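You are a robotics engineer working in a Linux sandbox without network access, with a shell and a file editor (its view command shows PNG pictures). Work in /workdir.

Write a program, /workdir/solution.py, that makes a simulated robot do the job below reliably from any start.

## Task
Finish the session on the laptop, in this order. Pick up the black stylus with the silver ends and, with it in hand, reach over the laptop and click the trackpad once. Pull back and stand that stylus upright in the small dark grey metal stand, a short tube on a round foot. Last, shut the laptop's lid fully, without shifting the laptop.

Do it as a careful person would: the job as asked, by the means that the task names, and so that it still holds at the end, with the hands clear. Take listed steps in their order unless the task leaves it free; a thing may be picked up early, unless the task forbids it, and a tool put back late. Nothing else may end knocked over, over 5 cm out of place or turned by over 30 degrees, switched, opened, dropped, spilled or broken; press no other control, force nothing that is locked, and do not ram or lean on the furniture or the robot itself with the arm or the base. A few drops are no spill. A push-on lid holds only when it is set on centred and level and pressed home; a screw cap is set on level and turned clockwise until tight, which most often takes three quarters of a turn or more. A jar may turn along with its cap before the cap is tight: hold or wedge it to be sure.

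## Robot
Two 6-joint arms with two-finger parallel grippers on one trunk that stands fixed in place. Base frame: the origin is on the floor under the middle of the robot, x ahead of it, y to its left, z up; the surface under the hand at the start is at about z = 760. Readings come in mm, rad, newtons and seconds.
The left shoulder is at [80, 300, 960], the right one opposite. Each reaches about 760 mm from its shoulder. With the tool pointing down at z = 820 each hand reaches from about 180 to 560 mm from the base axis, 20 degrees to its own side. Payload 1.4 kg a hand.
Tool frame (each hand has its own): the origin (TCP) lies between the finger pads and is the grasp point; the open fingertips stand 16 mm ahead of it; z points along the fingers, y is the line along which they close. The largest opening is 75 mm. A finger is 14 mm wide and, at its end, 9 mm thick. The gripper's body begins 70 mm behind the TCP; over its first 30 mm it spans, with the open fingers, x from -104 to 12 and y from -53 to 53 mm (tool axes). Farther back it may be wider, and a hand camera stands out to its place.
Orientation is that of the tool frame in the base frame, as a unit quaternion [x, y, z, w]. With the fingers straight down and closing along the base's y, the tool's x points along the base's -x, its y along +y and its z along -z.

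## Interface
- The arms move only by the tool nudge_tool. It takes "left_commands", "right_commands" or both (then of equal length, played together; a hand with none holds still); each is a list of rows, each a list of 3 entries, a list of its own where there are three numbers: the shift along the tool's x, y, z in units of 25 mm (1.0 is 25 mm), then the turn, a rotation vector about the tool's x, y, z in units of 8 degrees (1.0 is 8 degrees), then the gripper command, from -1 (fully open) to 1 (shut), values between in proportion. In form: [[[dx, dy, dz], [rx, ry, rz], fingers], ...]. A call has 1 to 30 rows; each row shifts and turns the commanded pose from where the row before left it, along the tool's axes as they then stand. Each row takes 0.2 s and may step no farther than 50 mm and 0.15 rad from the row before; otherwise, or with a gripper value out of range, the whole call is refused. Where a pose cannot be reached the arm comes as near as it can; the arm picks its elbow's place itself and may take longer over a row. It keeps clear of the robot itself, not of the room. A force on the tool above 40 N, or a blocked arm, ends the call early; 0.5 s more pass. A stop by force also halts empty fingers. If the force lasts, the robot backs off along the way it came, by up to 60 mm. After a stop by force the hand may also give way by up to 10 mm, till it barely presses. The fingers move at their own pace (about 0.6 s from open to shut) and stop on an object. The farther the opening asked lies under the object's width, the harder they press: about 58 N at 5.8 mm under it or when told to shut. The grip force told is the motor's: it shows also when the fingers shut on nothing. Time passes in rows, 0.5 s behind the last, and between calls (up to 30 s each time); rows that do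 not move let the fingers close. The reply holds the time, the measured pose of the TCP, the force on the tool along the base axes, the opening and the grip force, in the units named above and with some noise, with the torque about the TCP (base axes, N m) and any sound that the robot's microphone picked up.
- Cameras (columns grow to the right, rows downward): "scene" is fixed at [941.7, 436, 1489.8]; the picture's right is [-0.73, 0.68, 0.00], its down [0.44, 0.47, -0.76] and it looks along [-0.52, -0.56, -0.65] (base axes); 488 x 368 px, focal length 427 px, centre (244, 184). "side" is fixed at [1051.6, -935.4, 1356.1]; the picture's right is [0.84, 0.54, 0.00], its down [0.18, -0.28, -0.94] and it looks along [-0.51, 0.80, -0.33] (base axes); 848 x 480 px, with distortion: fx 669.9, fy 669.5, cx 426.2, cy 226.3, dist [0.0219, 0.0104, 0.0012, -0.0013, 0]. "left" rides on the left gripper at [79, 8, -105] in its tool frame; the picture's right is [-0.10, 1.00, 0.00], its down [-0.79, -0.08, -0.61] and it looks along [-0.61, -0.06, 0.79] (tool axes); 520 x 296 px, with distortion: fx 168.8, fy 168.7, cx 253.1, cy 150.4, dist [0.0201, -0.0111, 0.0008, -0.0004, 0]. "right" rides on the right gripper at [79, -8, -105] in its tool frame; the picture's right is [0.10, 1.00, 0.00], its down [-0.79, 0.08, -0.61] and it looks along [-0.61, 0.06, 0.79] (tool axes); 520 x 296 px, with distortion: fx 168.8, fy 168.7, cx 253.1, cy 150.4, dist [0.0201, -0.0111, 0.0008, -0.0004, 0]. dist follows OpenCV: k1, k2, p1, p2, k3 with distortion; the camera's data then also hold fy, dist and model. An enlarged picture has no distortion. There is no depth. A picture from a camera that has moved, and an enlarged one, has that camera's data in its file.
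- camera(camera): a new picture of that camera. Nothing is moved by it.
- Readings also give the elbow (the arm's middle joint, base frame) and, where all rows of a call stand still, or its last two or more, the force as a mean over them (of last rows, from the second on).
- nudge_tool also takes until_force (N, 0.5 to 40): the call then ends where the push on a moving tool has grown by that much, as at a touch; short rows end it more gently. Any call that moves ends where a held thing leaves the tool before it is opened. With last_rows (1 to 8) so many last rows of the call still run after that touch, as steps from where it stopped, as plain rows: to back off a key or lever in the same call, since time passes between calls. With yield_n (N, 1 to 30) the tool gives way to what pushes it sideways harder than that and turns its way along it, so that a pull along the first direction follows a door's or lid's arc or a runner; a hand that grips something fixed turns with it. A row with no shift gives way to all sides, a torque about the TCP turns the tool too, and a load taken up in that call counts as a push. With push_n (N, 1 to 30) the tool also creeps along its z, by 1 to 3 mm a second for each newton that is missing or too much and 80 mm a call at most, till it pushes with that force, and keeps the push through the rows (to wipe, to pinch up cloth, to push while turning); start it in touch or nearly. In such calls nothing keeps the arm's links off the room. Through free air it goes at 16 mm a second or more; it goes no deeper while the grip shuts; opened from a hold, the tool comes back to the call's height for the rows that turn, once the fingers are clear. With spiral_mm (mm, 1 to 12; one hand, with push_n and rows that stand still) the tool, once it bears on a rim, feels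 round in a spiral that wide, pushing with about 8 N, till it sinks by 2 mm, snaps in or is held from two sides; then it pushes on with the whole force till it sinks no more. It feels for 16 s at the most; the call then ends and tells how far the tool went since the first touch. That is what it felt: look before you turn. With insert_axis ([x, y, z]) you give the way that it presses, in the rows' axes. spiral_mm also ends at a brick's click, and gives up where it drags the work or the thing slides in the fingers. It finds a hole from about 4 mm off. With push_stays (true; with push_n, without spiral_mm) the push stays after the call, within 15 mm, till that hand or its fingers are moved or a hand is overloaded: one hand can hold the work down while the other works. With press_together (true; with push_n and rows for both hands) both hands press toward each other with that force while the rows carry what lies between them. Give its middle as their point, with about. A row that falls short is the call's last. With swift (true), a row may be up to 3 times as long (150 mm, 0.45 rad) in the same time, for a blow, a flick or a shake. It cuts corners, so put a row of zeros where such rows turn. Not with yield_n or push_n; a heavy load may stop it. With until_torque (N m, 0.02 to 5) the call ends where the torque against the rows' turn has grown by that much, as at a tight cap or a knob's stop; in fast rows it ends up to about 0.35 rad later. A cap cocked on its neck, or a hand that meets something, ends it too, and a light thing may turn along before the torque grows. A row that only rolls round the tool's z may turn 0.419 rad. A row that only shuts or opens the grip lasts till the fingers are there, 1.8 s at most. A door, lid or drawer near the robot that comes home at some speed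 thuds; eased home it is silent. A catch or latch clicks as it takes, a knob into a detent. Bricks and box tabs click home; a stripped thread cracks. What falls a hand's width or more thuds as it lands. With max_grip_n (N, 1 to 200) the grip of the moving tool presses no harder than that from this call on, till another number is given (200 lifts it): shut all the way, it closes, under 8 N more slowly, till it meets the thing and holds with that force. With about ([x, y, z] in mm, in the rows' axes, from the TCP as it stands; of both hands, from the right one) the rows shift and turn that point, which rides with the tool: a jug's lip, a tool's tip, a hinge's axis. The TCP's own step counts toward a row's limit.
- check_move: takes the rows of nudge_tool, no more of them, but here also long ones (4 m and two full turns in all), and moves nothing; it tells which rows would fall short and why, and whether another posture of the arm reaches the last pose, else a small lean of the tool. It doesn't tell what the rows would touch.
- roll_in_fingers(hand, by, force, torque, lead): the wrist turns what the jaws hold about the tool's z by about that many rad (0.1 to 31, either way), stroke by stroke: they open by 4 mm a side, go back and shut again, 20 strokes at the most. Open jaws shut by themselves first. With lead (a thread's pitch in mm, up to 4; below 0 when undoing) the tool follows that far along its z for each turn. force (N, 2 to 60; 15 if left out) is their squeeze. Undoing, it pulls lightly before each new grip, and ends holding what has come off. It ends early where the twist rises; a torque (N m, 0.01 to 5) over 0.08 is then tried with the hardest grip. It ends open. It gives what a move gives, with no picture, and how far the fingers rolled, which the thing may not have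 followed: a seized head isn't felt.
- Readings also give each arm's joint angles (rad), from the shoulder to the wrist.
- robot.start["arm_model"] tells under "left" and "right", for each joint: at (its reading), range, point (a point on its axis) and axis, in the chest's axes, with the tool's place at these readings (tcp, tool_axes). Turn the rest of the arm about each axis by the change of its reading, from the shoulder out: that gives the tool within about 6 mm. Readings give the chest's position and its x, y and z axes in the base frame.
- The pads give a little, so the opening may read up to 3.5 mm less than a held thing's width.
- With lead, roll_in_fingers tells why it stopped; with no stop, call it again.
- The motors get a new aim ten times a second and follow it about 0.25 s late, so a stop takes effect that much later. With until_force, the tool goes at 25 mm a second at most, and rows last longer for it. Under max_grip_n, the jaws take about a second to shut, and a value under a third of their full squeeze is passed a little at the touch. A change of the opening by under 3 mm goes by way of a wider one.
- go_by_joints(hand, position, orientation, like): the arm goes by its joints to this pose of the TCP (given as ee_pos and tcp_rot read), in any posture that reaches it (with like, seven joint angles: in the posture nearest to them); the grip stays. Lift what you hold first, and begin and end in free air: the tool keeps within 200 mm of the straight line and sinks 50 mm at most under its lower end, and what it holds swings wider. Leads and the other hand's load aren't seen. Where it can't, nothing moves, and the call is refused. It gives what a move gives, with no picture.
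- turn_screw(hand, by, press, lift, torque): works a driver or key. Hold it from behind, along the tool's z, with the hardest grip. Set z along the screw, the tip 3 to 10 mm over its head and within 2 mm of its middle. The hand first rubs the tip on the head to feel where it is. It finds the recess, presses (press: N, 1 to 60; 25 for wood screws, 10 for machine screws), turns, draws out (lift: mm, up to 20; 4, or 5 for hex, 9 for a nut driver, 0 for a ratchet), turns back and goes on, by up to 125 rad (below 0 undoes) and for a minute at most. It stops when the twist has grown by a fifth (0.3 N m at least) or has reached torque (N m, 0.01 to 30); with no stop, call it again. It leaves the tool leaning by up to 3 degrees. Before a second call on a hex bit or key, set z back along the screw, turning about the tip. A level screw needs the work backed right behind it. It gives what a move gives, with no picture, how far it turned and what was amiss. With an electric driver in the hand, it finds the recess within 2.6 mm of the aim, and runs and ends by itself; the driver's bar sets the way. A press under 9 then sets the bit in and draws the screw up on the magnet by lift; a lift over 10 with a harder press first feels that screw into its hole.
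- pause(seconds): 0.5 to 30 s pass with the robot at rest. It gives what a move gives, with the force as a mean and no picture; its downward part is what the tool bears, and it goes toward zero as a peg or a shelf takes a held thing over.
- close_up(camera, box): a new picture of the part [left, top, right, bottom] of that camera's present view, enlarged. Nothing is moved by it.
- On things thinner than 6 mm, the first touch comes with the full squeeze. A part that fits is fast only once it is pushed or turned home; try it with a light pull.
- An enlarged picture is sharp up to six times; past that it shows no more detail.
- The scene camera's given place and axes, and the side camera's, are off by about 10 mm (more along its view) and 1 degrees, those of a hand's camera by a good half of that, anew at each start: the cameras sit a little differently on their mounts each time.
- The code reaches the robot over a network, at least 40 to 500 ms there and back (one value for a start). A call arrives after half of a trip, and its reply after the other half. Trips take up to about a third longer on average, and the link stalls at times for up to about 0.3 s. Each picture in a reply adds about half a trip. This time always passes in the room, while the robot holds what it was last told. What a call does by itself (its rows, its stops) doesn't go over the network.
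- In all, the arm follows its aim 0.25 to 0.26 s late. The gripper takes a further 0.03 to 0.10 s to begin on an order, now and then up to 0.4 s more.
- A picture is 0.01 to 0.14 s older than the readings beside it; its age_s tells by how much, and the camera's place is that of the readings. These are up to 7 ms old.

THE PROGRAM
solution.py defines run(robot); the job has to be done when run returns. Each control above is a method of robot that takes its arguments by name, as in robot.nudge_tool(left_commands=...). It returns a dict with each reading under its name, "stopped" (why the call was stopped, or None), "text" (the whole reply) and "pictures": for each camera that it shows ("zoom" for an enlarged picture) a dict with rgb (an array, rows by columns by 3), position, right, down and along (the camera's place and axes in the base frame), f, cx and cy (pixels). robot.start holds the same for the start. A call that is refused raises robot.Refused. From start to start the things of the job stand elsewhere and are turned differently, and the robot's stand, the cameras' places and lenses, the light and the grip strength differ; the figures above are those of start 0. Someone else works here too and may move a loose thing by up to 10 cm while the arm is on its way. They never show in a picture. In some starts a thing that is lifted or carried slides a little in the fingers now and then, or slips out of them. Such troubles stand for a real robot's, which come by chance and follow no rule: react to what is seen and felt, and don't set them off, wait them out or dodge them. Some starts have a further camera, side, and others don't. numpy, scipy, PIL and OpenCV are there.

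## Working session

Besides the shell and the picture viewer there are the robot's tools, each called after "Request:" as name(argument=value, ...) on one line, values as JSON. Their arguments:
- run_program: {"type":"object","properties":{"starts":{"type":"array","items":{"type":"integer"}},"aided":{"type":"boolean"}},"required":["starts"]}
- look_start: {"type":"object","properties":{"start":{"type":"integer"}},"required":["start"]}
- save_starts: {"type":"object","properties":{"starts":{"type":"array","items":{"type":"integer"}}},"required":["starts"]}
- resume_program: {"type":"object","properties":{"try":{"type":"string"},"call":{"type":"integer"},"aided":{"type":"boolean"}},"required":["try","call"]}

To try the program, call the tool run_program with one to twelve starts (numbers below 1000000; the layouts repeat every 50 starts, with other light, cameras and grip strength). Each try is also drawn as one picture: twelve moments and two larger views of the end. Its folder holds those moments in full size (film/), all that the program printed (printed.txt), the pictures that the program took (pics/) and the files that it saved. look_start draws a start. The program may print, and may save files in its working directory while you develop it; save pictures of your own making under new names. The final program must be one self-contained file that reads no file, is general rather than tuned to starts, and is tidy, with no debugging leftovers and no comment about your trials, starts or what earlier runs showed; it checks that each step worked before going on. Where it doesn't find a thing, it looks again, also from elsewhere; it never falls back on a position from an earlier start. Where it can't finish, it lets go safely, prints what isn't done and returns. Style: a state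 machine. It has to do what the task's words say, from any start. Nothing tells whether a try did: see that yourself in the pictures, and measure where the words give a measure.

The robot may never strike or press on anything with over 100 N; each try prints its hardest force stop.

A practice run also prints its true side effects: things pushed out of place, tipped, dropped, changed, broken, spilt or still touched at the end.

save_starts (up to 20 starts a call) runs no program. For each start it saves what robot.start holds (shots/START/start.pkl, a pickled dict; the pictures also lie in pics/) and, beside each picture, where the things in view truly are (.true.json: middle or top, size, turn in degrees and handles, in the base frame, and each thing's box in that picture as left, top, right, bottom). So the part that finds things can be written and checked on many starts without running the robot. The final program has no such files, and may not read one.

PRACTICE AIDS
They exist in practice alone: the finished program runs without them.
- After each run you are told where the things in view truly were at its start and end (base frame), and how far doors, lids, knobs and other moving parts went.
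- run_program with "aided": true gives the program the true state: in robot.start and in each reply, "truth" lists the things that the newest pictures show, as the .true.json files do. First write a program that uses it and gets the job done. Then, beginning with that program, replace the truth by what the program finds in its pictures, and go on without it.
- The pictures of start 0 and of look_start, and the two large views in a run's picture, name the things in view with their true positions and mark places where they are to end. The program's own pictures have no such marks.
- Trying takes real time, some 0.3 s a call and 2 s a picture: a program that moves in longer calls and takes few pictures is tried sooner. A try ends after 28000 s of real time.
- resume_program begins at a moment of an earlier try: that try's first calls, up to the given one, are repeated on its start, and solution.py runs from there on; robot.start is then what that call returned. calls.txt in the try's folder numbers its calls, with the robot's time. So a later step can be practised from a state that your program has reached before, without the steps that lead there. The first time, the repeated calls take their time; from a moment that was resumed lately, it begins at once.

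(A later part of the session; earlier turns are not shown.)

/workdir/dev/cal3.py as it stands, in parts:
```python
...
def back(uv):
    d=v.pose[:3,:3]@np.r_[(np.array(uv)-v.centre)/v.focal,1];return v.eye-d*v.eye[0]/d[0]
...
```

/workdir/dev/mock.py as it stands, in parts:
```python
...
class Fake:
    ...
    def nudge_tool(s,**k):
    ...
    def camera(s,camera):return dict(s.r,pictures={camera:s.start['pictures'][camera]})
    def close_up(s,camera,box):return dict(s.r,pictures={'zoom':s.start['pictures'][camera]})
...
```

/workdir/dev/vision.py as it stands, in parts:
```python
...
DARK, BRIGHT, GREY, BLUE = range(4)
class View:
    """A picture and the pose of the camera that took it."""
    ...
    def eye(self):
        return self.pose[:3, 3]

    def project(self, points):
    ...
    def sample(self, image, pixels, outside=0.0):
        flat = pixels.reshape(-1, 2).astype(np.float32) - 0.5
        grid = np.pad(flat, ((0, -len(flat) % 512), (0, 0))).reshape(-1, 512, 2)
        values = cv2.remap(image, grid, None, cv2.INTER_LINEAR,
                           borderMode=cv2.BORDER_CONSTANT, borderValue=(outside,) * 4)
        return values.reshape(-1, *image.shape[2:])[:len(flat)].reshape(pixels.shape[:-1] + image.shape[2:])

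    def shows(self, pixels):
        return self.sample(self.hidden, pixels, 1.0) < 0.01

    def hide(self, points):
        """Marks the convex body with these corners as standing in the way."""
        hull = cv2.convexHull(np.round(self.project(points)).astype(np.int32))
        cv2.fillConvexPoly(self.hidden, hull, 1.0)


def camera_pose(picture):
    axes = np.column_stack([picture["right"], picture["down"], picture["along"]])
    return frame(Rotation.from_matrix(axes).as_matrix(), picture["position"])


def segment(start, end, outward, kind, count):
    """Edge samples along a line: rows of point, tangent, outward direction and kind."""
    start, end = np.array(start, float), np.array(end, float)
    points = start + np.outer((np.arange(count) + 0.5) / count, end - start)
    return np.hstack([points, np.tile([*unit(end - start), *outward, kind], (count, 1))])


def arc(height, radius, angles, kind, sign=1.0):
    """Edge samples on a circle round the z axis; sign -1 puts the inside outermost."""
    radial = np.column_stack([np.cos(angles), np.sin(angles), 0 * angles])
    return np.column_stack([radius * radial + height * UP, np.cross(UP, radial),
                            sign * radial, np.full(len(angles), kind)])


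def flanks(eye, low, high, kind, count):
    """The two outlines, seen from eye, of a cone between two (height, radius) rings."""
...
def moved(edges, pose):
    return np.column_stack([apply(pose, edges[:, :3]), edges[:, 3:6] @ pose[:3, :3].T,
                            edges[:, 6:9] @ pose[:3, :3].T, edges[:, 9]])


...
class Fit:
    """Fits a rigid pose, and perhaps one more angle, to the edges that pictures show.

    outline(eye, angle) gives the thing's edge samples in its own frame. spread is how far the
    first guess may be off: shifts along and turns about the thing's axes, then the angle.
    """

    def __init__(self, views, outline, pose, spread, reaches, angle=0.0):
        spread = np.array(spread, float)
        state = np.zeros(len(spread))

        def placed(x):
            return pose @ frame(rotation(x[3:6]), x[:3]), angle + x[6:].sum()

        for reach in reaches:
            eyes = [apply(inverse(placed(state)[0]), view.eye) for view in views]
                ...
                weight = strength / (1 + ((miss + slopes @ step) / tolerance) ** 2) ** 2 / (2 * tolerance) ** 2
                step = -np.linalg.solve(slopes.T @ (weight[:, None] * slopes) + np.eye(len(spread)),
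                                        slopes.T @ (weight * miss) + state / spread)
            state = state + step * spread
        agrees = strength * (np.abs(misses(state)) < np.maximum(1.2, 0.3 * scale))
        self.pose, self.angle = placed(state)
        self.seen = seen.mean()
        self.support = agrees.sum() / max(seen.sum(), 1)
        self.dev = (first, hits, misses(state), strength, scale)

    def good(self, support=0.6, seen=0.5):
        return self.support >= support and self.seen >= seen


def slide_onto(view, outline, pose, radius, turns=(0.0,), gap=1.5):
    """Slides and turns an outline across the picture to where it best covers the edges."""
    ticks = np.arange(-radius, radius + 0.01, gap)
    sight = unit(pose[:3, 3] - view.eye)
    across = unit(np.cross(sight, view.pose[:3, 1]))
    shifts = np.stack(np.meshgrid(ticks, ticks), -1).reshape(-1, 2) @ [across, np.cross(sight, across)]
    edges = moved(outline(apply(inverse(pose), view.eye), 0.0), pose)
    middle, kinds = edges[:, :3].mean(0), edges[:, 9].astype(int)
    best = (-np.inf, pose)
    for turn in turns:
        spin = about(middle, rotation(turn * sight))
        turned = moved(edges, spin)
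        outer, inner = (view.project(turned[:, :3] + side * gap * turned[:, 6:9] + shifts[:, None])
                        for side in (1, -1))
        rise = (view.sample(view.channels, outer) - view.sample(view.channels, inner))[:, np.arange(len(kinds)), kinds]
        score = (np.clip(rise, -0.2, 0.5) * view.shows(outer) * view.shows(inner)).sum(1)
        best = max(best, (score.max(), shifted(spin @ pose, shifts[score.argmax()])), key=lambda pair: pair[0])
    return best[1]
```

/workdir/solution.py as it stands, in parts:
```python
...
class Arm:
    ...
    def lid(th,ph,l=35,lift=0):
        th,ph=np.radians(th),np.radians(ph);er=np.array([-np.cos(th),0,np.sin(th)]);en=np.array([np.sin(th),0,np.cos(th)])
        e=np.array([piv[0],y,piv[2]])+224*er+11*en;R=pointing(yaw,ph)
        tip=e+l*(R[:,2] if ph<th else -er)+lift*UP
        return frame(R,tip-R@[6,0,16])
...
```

View /workdir/out/a.png

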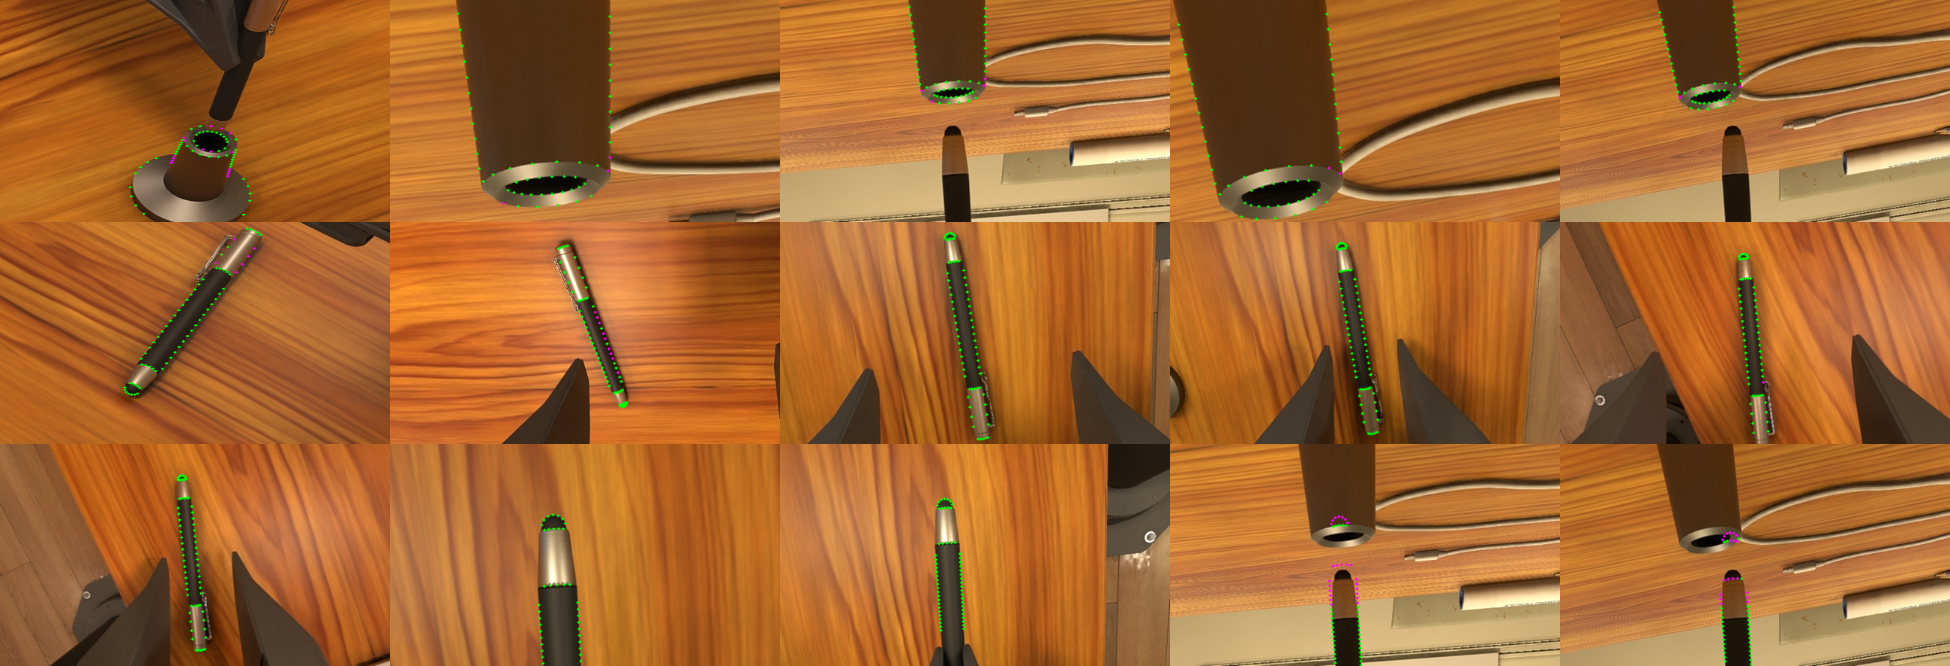

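```bash
cd /workdir
mkdir -p src; cat > build.sh <<'E'
#!/bin/bash
cd /workdir
if [ "$1" = dev ]; then cat src/[1-6]_*.py src/9_dev.py > solution.py; else cat src/[1-6]_*.py | grep -v '# DEV' > solution.py; fi
cat src/[1-6]_*.py > dev/lib.py
python3 -m py_compile solution.py && wc -l solution.py
E
chmod +x build.sh
cat > src/1_geometry.py <<'E'
"""Clicks the laptop's trackpad with the stylus, stands the stylus in its stand and shuts the lid.

The left hand works the stylus and the right hand the lid. The arms' readings are only roughly
true, so each thing is measured in the working hand's own camera just before it is touched, by
fitting its known outline to the edges in the picture. Lengths are in mm, angles in rad, and a
pose is a 4 x 4 matrix in the base frame.
"""
import itertools
from collections import Counter, namedtuple

import cv2
import numpy as np
from scipy.ndimage import gaussian_filter1d, minimum_filter1d
from scipy.optimize import least_squares
from scipy.spatial.transform import Rotation

TABLE = 760.0
UP = np.array([0.0, 0.0, 1.0])
DEGREE = np.pi / 180


# ---------------------------------------------------------------- geometry

def unit(vector):
    return vector / np.linalg.norm(vector, axis=-1, keepdims=True)


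def heading(yaw):
    return np.array([np.cos(yaw), np.sin(yaw), 0.0])


def yaw_of(vector):
    return np.arctan2(vector[1], vector[0])


def angle_between(a, b):
    return np.arccos(np.clip(unit(a) @ unit(b), -1, 1))


def rotation(vector):
    return cv2.Rodrigues(np.array(vector, float))[0]


def turn_of(matrix):
    return Rotation.from_matrix(matrix).as_rotvec()


def turn_onto(a, b):
    """The smallest rotation that takes direction a to direction b."""
    return rotation(unit(np.cross(a, b) + 1e-12) * angle_between(a, b))


def frame(axes, origin):
    pose = np.eye(4)
    pose[:3, :3], pose[:3, 3] = axes, origin
    return pose


def inverse(pose):
    return frame(pose[:3, :3].T, -pose[:3, :3].T @ pose[:3, 3])


def apply(pose, points):
    return np.asarray(points, float) @ pose[:3, :3].T + pose[:3, 3]


def shifted(pose, shift):
    return frame(pose[:3, :3], pose[:3, 3] + shift)


def about(point, turn):
    return frame(turn, point - turn @ point)


def on_table(x, y, yaw=0.0):
    return frame(rotation(yaw * UP), [x, y, TABLE])


def pointing(yaw, pitch):
    """Tool axes with the fingers heading along yaw, pitched down, and the camera underneath."""
    z = np.cos(pitch) * heading(yaw) - np.sin(pitch) * UP
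    y = np.cross(UP, heading(yaw))
    return np.column_stack([np.cross(y, z), y, z])


def corners(xs, ys, zs):
    return np.array(list(itertools.product(xs, ys, zs)), float)


def grid(xs, ys, step, height):
    return corners(np.arange(*xs, step), np.arange(*ys, step), [height])


E
python3 - <<'E'
s=open('dev/vision.py').read()
s=s.replace('''        self.dev = (first, hits, misses(state), strength, scale)
''','''        self.dev = (views, first, hits, misses(state), strength)  # DEV
''')
s=s.replace('''    first guess may be off: shifts along and turns about the thing's axes, then the angle.
''','''    first guess may be off: shifts along the thing's axes, turns about them at the point pivot,
    then the angle. support is the share of the samples in view that came to lie on an edge.
''').replace("spread, reaches, angle=0.0):","spread, reaches, angle=0.0, pivot=np.zeros(3)):")
s=s.replace("return pose @ frame(rotation(x[3:6]), x[:3]), angle","return pose @ shifted(about(pivot, rotation(x[3:6])), x[:3]), angle")
a=s.index('def slide_onto')
s=s[:a]+'''def contrast(view, points, outward, kinds, gap):
    """How well sets of edge samples (last axes: sample, xyz) lie on steps in the picture."""
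    outer, inner = view.project(points + gap * outward), view.project(points - gap * outward)
    rise = view.sample(view.channels, outer) - view.sample(view.channels, inner)
    rise = np.clip(rise[..., np.arange(len(kinds)), kinds.astype(int)], -0.2, 0.5)
    shown = view.shows(outer) & view.shows(inner)
    return np.sum(rise * shown, -1) / np.maximum(shown.sum(-1), 0.5 * len(kinds))


def slide_onto(view, outline, pose, radius, turns=(0.0,), gap=1.2):
    """Slides and turns an outline across the picture to where it best covers the edges."""
    edges = moved(outline(apply(inverse(pose), view.eye), 0.0), pose)
    middle = edges[:, :3].mean(0)
    sight = unit(middle - view.eye)
    across = unit(np.cross(sight, view.pose[:3, 1]))
    shifts = grid((-radius, radius), (-radius, radius), gap, 0) @ [across, np.cross(sight, across), sight]
    options = []
    for turn in turns:
        spin = about(middle, rotation(turn * sight))
        turned = moved(edges, spin)
        score = contrast(view, turned[:, :3] + shifts[:, None], turned[:, 6:9], turned[:, 9], gap)
        options.append((score.max(), shifted(spin @ pose, shifts[score.argmax()])))
    return max(options, key=lambda option: option[0])[1]


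def best_apart(places, scores, floor, apart, count):
    """Indices of the best scores above floor whose places lie apart from each other."""
    scores, chosen = scores.copy(), []
    while len(chosen) < count and scores.size and scores.max() > floor:
        chosen.append(scores.argmax())
        scores[np.linalg.norm(places - places[chosen[-1]], axis=1) < apart] = -np.inf
    return chosen


'''
open('src/2_vision.py','w').write(s)
cam=np.array if 0 else None
import numpy as np
L=[([1.8,-42.2,18.5],[1.8,-47.4,-7.2]),([1.8,-41.5,19.8],[1.8,-39.2,18.7]),([1.8,-38.6,18.],[1.8,-33.8,4.2]),([1.8,-33,.7],[1.8,-29.2,-19.6]),([1.8,41.4,18.1],[1.8,45.7,-7.1]),([1.8,38.7,18.7],[1.8,41,19.6]),([1.8,37.9,17.6],[1.8,34.2,2.8]),([1.8,33.7,-.6],[1.8,30.3,-24.1])]
c=np.array([80,7.5,-106])
for p,q in L: print([(c+.98*(np.array(x)-c)).round(1).tolist() for x in(p,q)],end=' ')
E
cat > src/3_things.py <<'E'
# ---------------------------------------------------------------- the things

# Laptop frame: origin on the table under the hinge's middle, x toward the back.
# Lid frame: origin on the hinge, the lid reaches along -x, z points out of its back.
DECK_FRONT, DECK_SLOPE, LAPTOP_HALF_WIDTH = -223.6, 0.029, 163.6
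LID_LENGTH, LID_BACK, LID_OPEN = 224.0, 11.5, 96 * DEGREE
# Stylus frame: origin at the tip, z toward the cap.
STYLUS_LENGTH, STYLUS_RADIUS, BARREL = 122.0, 4.75, (15.9, 89.6)
# Stand frame: origin under the middle of the foot, z up.
STAND_HEIGHT, STAND_FLOOR, FOOT_RADIUS = 50.0, 8.0, 24.0
# Outline of the open left fingers as their camera sees it: (y, z) to (y, z), and outward.
FINGER_EDGES = [((-41.2, 16.0), (-46.3, -9.2), (-1, 0)), ((-40.5, 17.3), (-38.3, 16.2), (0, 1)),
                ((-37.7, 15.5), (-33.0, 2.0), (1, 0)), ((-32.2, -1.4), (-28.5, -21.3), (1, 0)),
                ((40.7, 15.6), (44.9, -9.1), (1, 0)), ((38.1, 16.2), (40.3, 17.1), (0, 1)),
                ((37.3, 15.1), (33.7, 0.6), (-1, 0)), ((33.2, -2.7), (29.8, -25.7), (-1, 0))]


def deck(x, y):
    return np.array([x, y, 13.5 + DECK_SLOPE * x])


TRACKPAD = deck(-171.0, 0.0)


def lid_frame(opened):
    return frame(rotation([0, opened - DECK_SLOPE, 0]), [0, 0, 9.0])


def laptop_outline(_eye, opened):
    """The keyboard's, the deck's and the lit screen's borders."""
    base = [segment(deck(-122.5, -130), deck(-122.5, 130), (-1, 0, 0), DARK, 16),
            segment(deck(-14.8, -115), deck(-14.8, 115), (1, 0, 0), DARK, 10),
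            segment(deck(DECK_FRONT, -150), deck(DECK_FRONT, 150), (-1, 0, 0), GREY, 14)]
    screen = [segment((-24.9, -140, 6.4), (-24.9, 140, 6.4), (1, 0, 0), BLUE, 16),
              segment((-203.6, -140, 6.4), (-203.6, 140, 6.4), (-1, 0, 0), BLUE, 16)]
    for side in (1, -1):
        rim = side * LAPTOP_HALF_WIDTH
        base += [segment(deck(-120, side * 138), deck(-30, side * 138), (0, side, 0), DARK, 7),
                 segment(deck(-205, rim), deck(-30, rim), (0, side, 0), GREY, 10)]
        screen += [segment((-30, side * 143.7, 6.4), (-190, side * 143.7, 6.4), (0, side, 0), BLUE, 12)]
    return np.vstack(base + [moved(np.vstack(screen), lid_frame(opened))])


def stand_outline(eye, _angle=0.0):
    def angles(first, last, count):
        return yaw_of(eye) + np.linspace(first, last, count) * DEGREE

    # From low down, the ridge round the mouth hides the bore's near rim and the tube's far rim.
    low = eye[2] - STAND_HEIGHT < 0.7 * np.hypot(*eye[:2])
    ridge, bore, tube = (STAND_HEIGHT, 8.46), (48.6, 6.64), (48.6, 10.37)
    return np.vstack([
        flanks(eye, (22.0, 11.69), (47.0, 10.37), DARK, 12),
        arc(*bore, angles(110, 250, 10), DARK),
        arc(*ridge, angles(-32, 32, 6), DARK) if low else arc(*bore, angles(-70, 70, 6), DARK),
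        arc(*tube, angles(-70, 70, 8), BRIGHT),
        arc(*(ridge if low else tube), angles(120, 240, 6), GREY),
        arc(0.0, FOOT_RADIUS, angles(-80, 80, 12), DARK),
        arc(5.0, FOOT_RADIUS, np.r_[angles(95, 130, 4), angles(-130, -95, 4)], GREY)])


def band(eye, height, radius, outward, kind, count=6):
    """The near part of a ring round the stylus, where its colour changes."""
    edges = arc(height, radius, yaw_of(eye) + np.linspace(-40, 40, count) * DEGREE, kind)
    edges[:, 6:9] = outward * UP
    return edges


def barrel(eye, low, high, count):
    return flanks(eye, (low, STYLUS_RADIUS), (high, STYLUS_RADIUS), DARK, count)


def nib(eye):
    """The rubber tip, and the borders of the silver cone behind it."""
    sight = unit(eye - 3.0 * UP)
    side = unit(np.cross(UP, sight))
    angles = np.linspace(-70, 70, 7)[:, None] * DEGREE
    outward = np.cos(angles) * np.cross(side, sight) + np.sin(angles) * side
    dome = np.column_stack([3.0 * (UP + outward), np.cross(sight, outward), outward, np.full(7, DARK)])
    return np.vstack([dome, band(eye, 3.5, 3.0, 1, DARK, 4), band(eye, BARREL[0], STYLUS_RADIUS, -1, DARK, 8)])


def lying_outline(eye, _angle=0.0):
    end = band(eye * [-1, -1, 1] if eye[2] > STYLUS_LENGTH else eye, STYLUS_LENGTH, 4.8, 1, GREY)
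    return np.vstack([nib(eye), barrel(eye, 19, 84, 14), band(eye, BARREL[1], STYLUS_RADIUS, 1, DARK),
                      flanks(eye, (92, 4.8), (118, 4.8), GREY, 3), end])


def held_outline(eye, _angle=0.0):
    return np.vstack([nib(eye), barrel(eye, 18, 48, 14)])


def standing_outline(eye, _angle=0.0):
    return np.vstack([barrel(eye, 50, 84, 12), band(eye, BARREL[1], STYLUS_RADIUS, 1, DARK)])


def finger_outline(mirror):
    edges = np.vstack([segment((3.4, mirror * a[0], a[1]), (3.4, mirror * b[0], b[1]),
                               (0, mirror * out[0], out[1]), DARK, 6) for a, b, out in FINGER_EDGES])
    return lambda _eye, _angle: edges


def lying_stylus(middle, yaw):
    """The stylus's pose with its cap toward yaw."""
    z = heading(yaw)
    return frame(np.column_stack([UP, np.cross(z, UP), z]), middle - z * STYLUS_LENGTH / 2)


def middle_of(stylus):
    return apply(stylus, UP * STYLUS_LENGTH / 2)


def find_laptop(view):
    """Searches the table for the blue keys and screen; returns a good Fit or None."""
    red, _, blue = np.moveaxis(view.rgb, 2, 0)
    keys, screen = (cv2.GaussianBlur(mask.astype(np.float32), (0, 0), 3)
                    for mask in ((blue > red) & (blue < 130), (blue > red + 45) & (blue >= 130)))
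    key_points = np.array([deck(x, y) for x in (-110, -70, -30) for y in (-120, -60, 0, 60, 120)])
    screen_points = apply(lid_frame(LID_OPEN), corners((-185, -115, -40), (-125, -60, 0, 60, 125), [6]))
    places = grid((400, 900), (-450, 350), 12, TABLE)
    options = []
    for yaw in np.arange(-40, 41, 10) * DEGREE:
        turn = rotation(yaw * UP)
        score = sum(view.sample(mask, view.project(places[:, None] + points @ turn.T)).mean(1)
                    for mask, points in ((keys, key_points), (screen, screen_points)))
        options.append((score.max(), frame(turn, places[score.argmax()])))
    for score, guess in sorted(options, key=lambda option: -option[0])[:3]:
        if score > 0.4:
            rough = Fit([view], laptop_outline, guess, [40, 40, 25, 0.08, 0.08, 0.15], (45, 30, 20, 12),
                        LID_OPEN, deck(-80, 0))
            fit = fit_laptop(view, rough.pose, LID_OPEN, 0.2, (16, 10, 6, 3))
            if fit:
                return fit
    return None


def fit_laptop(view, guess, opened, swing, reaches=(20, 14, 9, 5, 3, 2)):
    fit = Fit([view], laptop_outline, guess, [15, 15, 15, 0.04, 0.04, 0.04, swing], reaches, opened, deck(-80, 0))
    return fit if fit.good(0.7, 0.35) else None


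def stylus_guesses(view, xs, ys):
    """Poses of dark bars in this part of the table with a lighter, grey stretch at either end."""
    def probe(points):
        return view.sample(view.channels, view.project(points))

    places = grid(xs, ys, 2.5, TABLE + STYLUS_RADIUS)
    places = places[view.shows(view.project(places))]
    if not len(places):
        return []
    ring = np.array([13 * heading(yaw) for yaw in np.arange(8) * np.pi / 4])
    darker = np.median(probe(places[:, None] + ring)[..., DARK], axis=1) - probe(places)[:, DARK]
    places = places[np.argsort(-darker)[:1200]]
    template = corners((-50, -38, -23, -8, 7, 22, 36, 45, 54), (0, -11, 11), [0])
    yaws = np.arange(0, 360, 5) * DEGREE
    scores = []
    for yaw in yaws:
        seen = probe(places[:, None] + template @ rotation(yaw * UP).T).reshape(len(places), 9, 3, 4)
        step = seen[:, :, 1:].min(2) - seen[:, :, 0]
        dark = np.clip(step[:, 1:6, DARK], -0.3, 0.5).mean(1)
        grey = np.clip(step[:, [0, 6, 7, 8], GREY], -0.1, 0.3).mean(1)
        light = seen[:, :, 0, DARK]
        lighter = np.clip(light[:, [0, 6, 7, 8]] - light[:, 1:6].mean(1, keepdims=True), -0.2, 0.4).mean(1)
        scores.append(dark + np.minimum(0.5 * (grey + lighter), dark))
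    scores = np.array(scores)
    chosen = best_apart(places, scores.max(0), 0.3, 40, 3)
    return [lying_stylus(places[i], yaws[scores[:, i].argmax()]) for i in chosen]


def fit_lying_stylus(view, guess, slack):
    """Tries the stylus both ways round near the guess; returns a good Fit or None."""
    middle = UP * STYLUS_LENGTH / 2
    for pose in (guess, guess @ about(middle, rotation([np.pi, 0, 0]))):
        pose = slide_onto(view, lying_outline, pose, slack, np.arange(-6, 7, 3) * DEGREE, 1.8)
        fit = Fit([view], lying_outline, pose, [10, 10, 10, 0.1, 0.06, 1e-4], (6, 4, 3, 2, 1.2, 0.8), pivot=middle)
        if fit.good(0.72, 0.6):
            return fit
    return None


def stand_guesses(view, xs, ys):
    """Poses in this part of the table at which the stand's outline matches best."""
    places = grid(xs, ys, 2.5, TABLE)
    places = places[view.shows(view.project(places + 35 * UP))]
    if not len(places):
        return []
    across = 19 * unit(np.cross(places - view.eye, UP))
    middle, left, right = (view.sample(view.channels, view.project(places + 35 * UP + side * across))[:, DARK]
                           for side in (0, 1, -1))
    places = places[np.argsort(middle - np.minimum(left, right))[:500]]
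    edges = np.array([stand_outline(view.eye - place) for place in places])
    scores = contrast(view, edges[..., :3] + places[:, None], edges[..., 6:9], edges[0, :, 9], 3.0)
    return [on_table(*places[i, :2]) for i in best_apart(places, scores, 0.1, 30, 3)]


def fit_stand(view, guess, slack, lean=0.03):
    pose = slide_onto(view, stand_outline, guess, slack)
    fit = Fit([view], stand_outline, pose, [8, 8, 8, lean, lean, 1e-4], (3, 2, 1.5, 1, 0.7), pivot=UP * STAND_HEIGHT)
    return fit if fit.good(0.62, 0.5) else None


E
cat > src/4_arm.py <<'E'
# ---------------------------------------------------------------- the arms

WRIST = np.array([-44.0, 0.0, -166.4])
SHOULDER_OFFSET, UPPER_ARM, FOREARM, WRIST_LINK, ELBOW_BEND = 20.0, 264.0, 252.2, 73.9, 0.24
JOINTS_LOW = np.array([-2.5, -1.53, 0.4, -1.536, -1.536, -2.06])
JOINTS_HIGH = np.array([2.5, 2.05, 3.05, 1.536, 1.536, 2.06])
JOINT_STIFFNESS = np.array([80, 80, 80, 10, 10, 10]) * 1000.0
FINGERTIP, WIDE_OPEN = 16.0, 75.0


class Setback(Exception):
    """A step did not work out; the state machine decides how to go on."""


def skeleton(joints, base):
    """The elbow, the fourth joint, the wrist's middle, the fifth joint's axis and the tool's pose."""
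    out = heading(joints[0])
    side = np.array([-out[1], out[0], 0.0])

    def leaning(angle):
        return np.sin(angle) * out + np.cos(angle) * UP

    elbow = base + SHOULDER_OFFSET * out + UPPER_ARM * leaning(joints[1])
    fourth = elbow + FOREARM * leaning(joints[1] + joints[2] - ELBOW_BEND)
    link, fifth = leaning(joints[1:4].sum()), leaning(joints[1:4].sum() + np.pi / 2)
    wrist = fourth + WRIST_LINK * link
    z = np.cos(joints[4]) * link + np.sin(joints[4]) * side
    y = np.cos(joints[4]) * side - np.sin(joints[4]) * link
    cos, sin = np.cos(joints[5]), np.sin(joints[5])
    axes = np.column_stack([cos * fifth + sin * y, cos * y - sin * fifth, z])
    return elbow, fourth, wrist, fifth, frame(axes, wrist - axes @ WRIST)


def tool_pose(joints, base):
    return skeleton(joints, base)[-1]


def solve_joints(pose, base):
    """Joint angles, elbow up, for this tool pose; out of reach, the elbow comes out straight."""
    wrist, x, z = apply(pose, WRIST) - base, pose[:3, 0], pose[:3, 2]
    out = heading(yaw_of(wrist))
    side = np.array([-out[1], out[0], 0.0])
    pitch, swing = np.arctan2(z @ out, z[2]) % (2 * np.pi), np.arcsin(np.clip(z @ side, -1, 1))
    link, fifth = np.sin(pitch) * out + np.cos(pitch) * UP, np.cos(pitch) * out - np.sin(pitch) * UP
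    roll = np.arctan2(x @ (np.cos(swing) * side - np.sin(swing) * link), x @ fifth)
    fourth = wrist - WRIST_LINK * link - SHOULDER_OFFSET * out
    bend = np.arccos(np.clip((fourth @ fourth - UPPER_ARM ** 2 - FOREARM ** 2) / (2 * UPPER_ARM * FOREARM), -1, 1))
    shoulder = (np.arctan2(fourth @ out, fourth[2])
                - np.arctan2(FOREARM * np.sin(bend), UPPER_ARM + FOREARM * np.cos(bend)))
    return np.array([yaw_of(wrist), shoulder, bend + ELBOW_BEND, pitch - shoulder - bend - ELBOW_BEND, swing, roll])


class Arm:
    """One arm with its gripper and camera. Its poses are corrected for the joints' offsets."""

    def __init__(self, robot, side):
        self.robot, self.side = robot, side
        points = np.array(robot.start["arm_model"][side]["point"]) + robot.start["chest position"]
        self.base = np.array([points[0, 0], points[0, 1], points[1, 2]])
        self.offsets = np.zeros(6)
        self.reply = robot.start
        self.aim = self.read_joints
        self.mount = inverse(self.pose) @ camera_pose(robot.start["pictures"][side])
        self.lens = robot.start["pictures"][side]
        self.grip = -1.0
        self.heard = []

    def reading(self, name):
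        return np.array(self.reply[f"{self.side}_{name}"], float)

    @property
    def read_joints(self):
        pose = frame(Rotation.from_quat(self.reading("tcp_rot")).as_matrix(), self.reading("ee_pos"))
        return solve_joints(pose, self.base)

    @property
    def joints(self):
        return self.read_joints + self.offsets

    @property
    def pose(self):
        return tool_pose(self.joints, self.base)

    @property
    def opening(self):
        return float(self.reading("opening"))

    def solve(self, pose):
        return solve_joints(pose, self.base)

    def leeway(self, pose):
        """How far the joint nearest to its limit stays from it at this pose."""
        joints = self.solve(pose) - self.offsets
        return min(np.min(joints - JOINTS_LOW), np.min(JOINTS_HIGH - joints))

    # Motion. The joints are soft, so the aim (what they are told) differs from where they are.

    def follow(self, path, step, loaded=False):
        """Leads the aim through these joint vectors, by at most step mm a row.

        In free air the next move is reckoned from where the arm has got to. Under load it is
        reckoned from the aim, so that the push is known and can be taken back.
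        """
        rows, here = [], tool_pose(self.aim, self.base)
        for joints in path:
            start, goal = self.aim, np.clip(joints - self.offsets, JOINTS_LOW - 0.05, JOINTS_HIGH)
            for count in itertools.count(1):
                poses = [here] + [tool_pose(start + (goal - start) * (k + 1) / count, self.base) for k in range(count)]
                moves = [inverse(a) @ b for a, b in zip(poses, poses[1:])]
                if all(np.linalg.norm(move[:3, 3]) <= step and np.trace(move[:3, :3]) >= 1 + 2 * np.cos(0.12)
                       for move in moves):
                    break
            rows += [[(move[:3, 3] / 25).tolist(), (turn_of(move[:3, :3]) / (8 * DEGREE)).tolist(), self.grip]
                     for move in moves]
            self.aim, here = goal, poses[-1]
        for first in range(0, len(rows), 30):
            self.reply = self.robot.nudge_tool(**{f"{self.side}_commands": rows[first:first + 30]})
            self.heard.append(self.reply["text"])
            if self.reply["stopped"]:
                self.aim = self.read_joints
                raise Setback(self.reply["stopped"])
        if not loaded:
            self.aim = self.read_joints

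    def swing(self, target):
        self.follow([self.solve(target)], 30)

    def straight(self, target, step=15, loaded=False):
        start = self.pose
        shift, turn = target[:3, 3] - start[:3, 3], turn_of(target[:3, :3] @ start[:3, :3].T)
        count = int(max(np.linalg.norm(shift) / step, np.linalg.norm(turn) / 0.1)) + 1
        poses = [frame(rotation(turn * part) @ start[:3, :3], start[:3, 3] + shift * part)
                 for part in np.arange(1, count + 1) / count]
        self.follow([self.solve(pose) for pose in poses], 1.5 * step, loaded)

    def settle(self, target, within, point=np.zeros(3), tries=5):
        """Corrects until this point of the tool is that near to its place; returns what is left."""
        for _ in range(tries):
            if np.linalg.norm(apply(target, point) - apply(self.pose, point)) < within:
                break
            self.straight(target)
        return apply(target, point) - apply(self.pose, point)

    def deflection(self, joints, point, force):
        """How far the aim must lie beyond these joint angles for a tool point to exert this force."""
        place = apply(tool_pose(joints, self.base), point)
        levers = np.array([apply(tool_pose(joints + 1e-4 * axis, self.base), point) - place for axis in np.eye(6)])
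        return levers @ force / 1e-4 / JOINT_STIFFNESS

    def fingers(self, opening, loaded=False):
        self.grip = float(1 - 2 * opening / WIDE_OPEN)
        self.follow([self.aim + self.offsets] * 4, 1, loaded)

    # Seeing.

    def blind_view(self):
        """The camera's present geometry, with what the gripper hides, but no new picture."""
        return self.view_of(self.lens)

    def view_of(self, picture, mask=True):
        pose, half = self.pose, self.opening / 2
        view = View(picture, pose @ self.mount)
        if mask:
            for side in (1, -1):
                tip = corners((-6, 7), (side * (half - 1), side * (half + 6)), [FINGERTIP + 2])
                root = corners((-45, 12), (side * (half - 1), side * (half + 30)), [-48])
                view.hide(apply(pose, np.vstack([tip, root])))
            view.hide(apply(pose, corners((-104, 12), (-half - 40, half + 40), (-100, -48))))
        return view

    def look(self, points=None, mask=True):
        """A new picture: the whole view, or a close-up that takes in these points."""
        if points is None:
            return self.view_of(self.robot.camera(camera=self.side)["pictures"][self.side], mask)
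        whole = self.blind_view()
        pixels = whole.project(points)
        low, high = np.clip(pixels.min(0), 0, whole.size), np.clip(pixels.max(0), 0, whole.size)
        half = whole.size / 2 * np.clip(np.max((high - low) / whole.size), 1 / 6, 0.98)
        middle = np.clip((low + high) / 2, half, whole.size - half)
        box = np.round(np.r_[middle - half, middle + half]).astype(int).tolist()
        return self.view_of(self.robot.close_up(camera=self.side, box=box)["pictures"]["zoom"], mask)

    def calibrate_mount(self):
        """Finds how the camera sits on the hand from the open fingers; tells whether it did."""
        outline, pose = finger_outline(1 if self.side == "left" else -1), self.pose
        view = self.look(apply(pose, corners([0], (-62, 62), (-35, 38))), mask=False)
        fit = Fit([view], outline, slide_onto(view, outline, pose, 16, gap=2.0),
                  [7, 7, 7, 0.01, 0.01, 0.01], (5, 4, 3, 2, 1, 0.7))
        if fit.good(0.8, 0.7):
            self.mount = inverse(fit.pose) @ view.pose
        return fit.good(0.8, 0.7)

    def calibrate_joints(self, sightings):
        """Finds the joints' offsets that make the laptop lie level and in one place in all sightings.

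        A sighting is the joint readings and the laptop's pose in the camera. Returns its true pose.
        """
        def misses(x):
            errors = [inverse(on_table(*x[6:])) @ tool_pose(joints + x[:6], self.base) @ self.mount @ seen
                      for joints, seen in sightings]
            return np.concatenate([x[:6] / [0.001, 0.01, 0.01, 0.05, 0.05, 0.05]]
                                  + [np.r_[error[:3, 3] / 4, turn_of(error[:3, :3]) / 0.008] for error in errors])

        rough = tool_pose(sightings[0][0], self.base) @ self.mount @ sightings[0][1]
        x = least_squares(misses, np.r_[np.zeros(6), rough[:2, 3], yaw_of(rough[:3, 0])],
                          x_scale=[0.01] * 6 + [5, 5, 0.01]).x
        self.offsets = x[:6]
        return on_table(*x[6:])


E
./build.sh
```

```text
[[3.4, -41.2, 16.0], [3.4, -46.3, -9.2]] [[3.4, -40.5, 17.3], [3.4, -38.3, 16.2]] [[3.4, -37.7, 15.5], [3.4, -33.0, 2.0]] [[3.4, -32.2, -1.4], [3.4, -28.5, -21.3]] [[3.4, 40.7, 15.6], [3.4, 44.9, -9.1]] [[3.4, 38.1, 16.2], [3.4, 40.3, 17.1]] [[3.4, 37.3, 15.1], [3.4, 33.7, 0.6]] [[3.4, 33.2, -2.7], [3.4, 29.8, -25.7]] 704 solution.py
```

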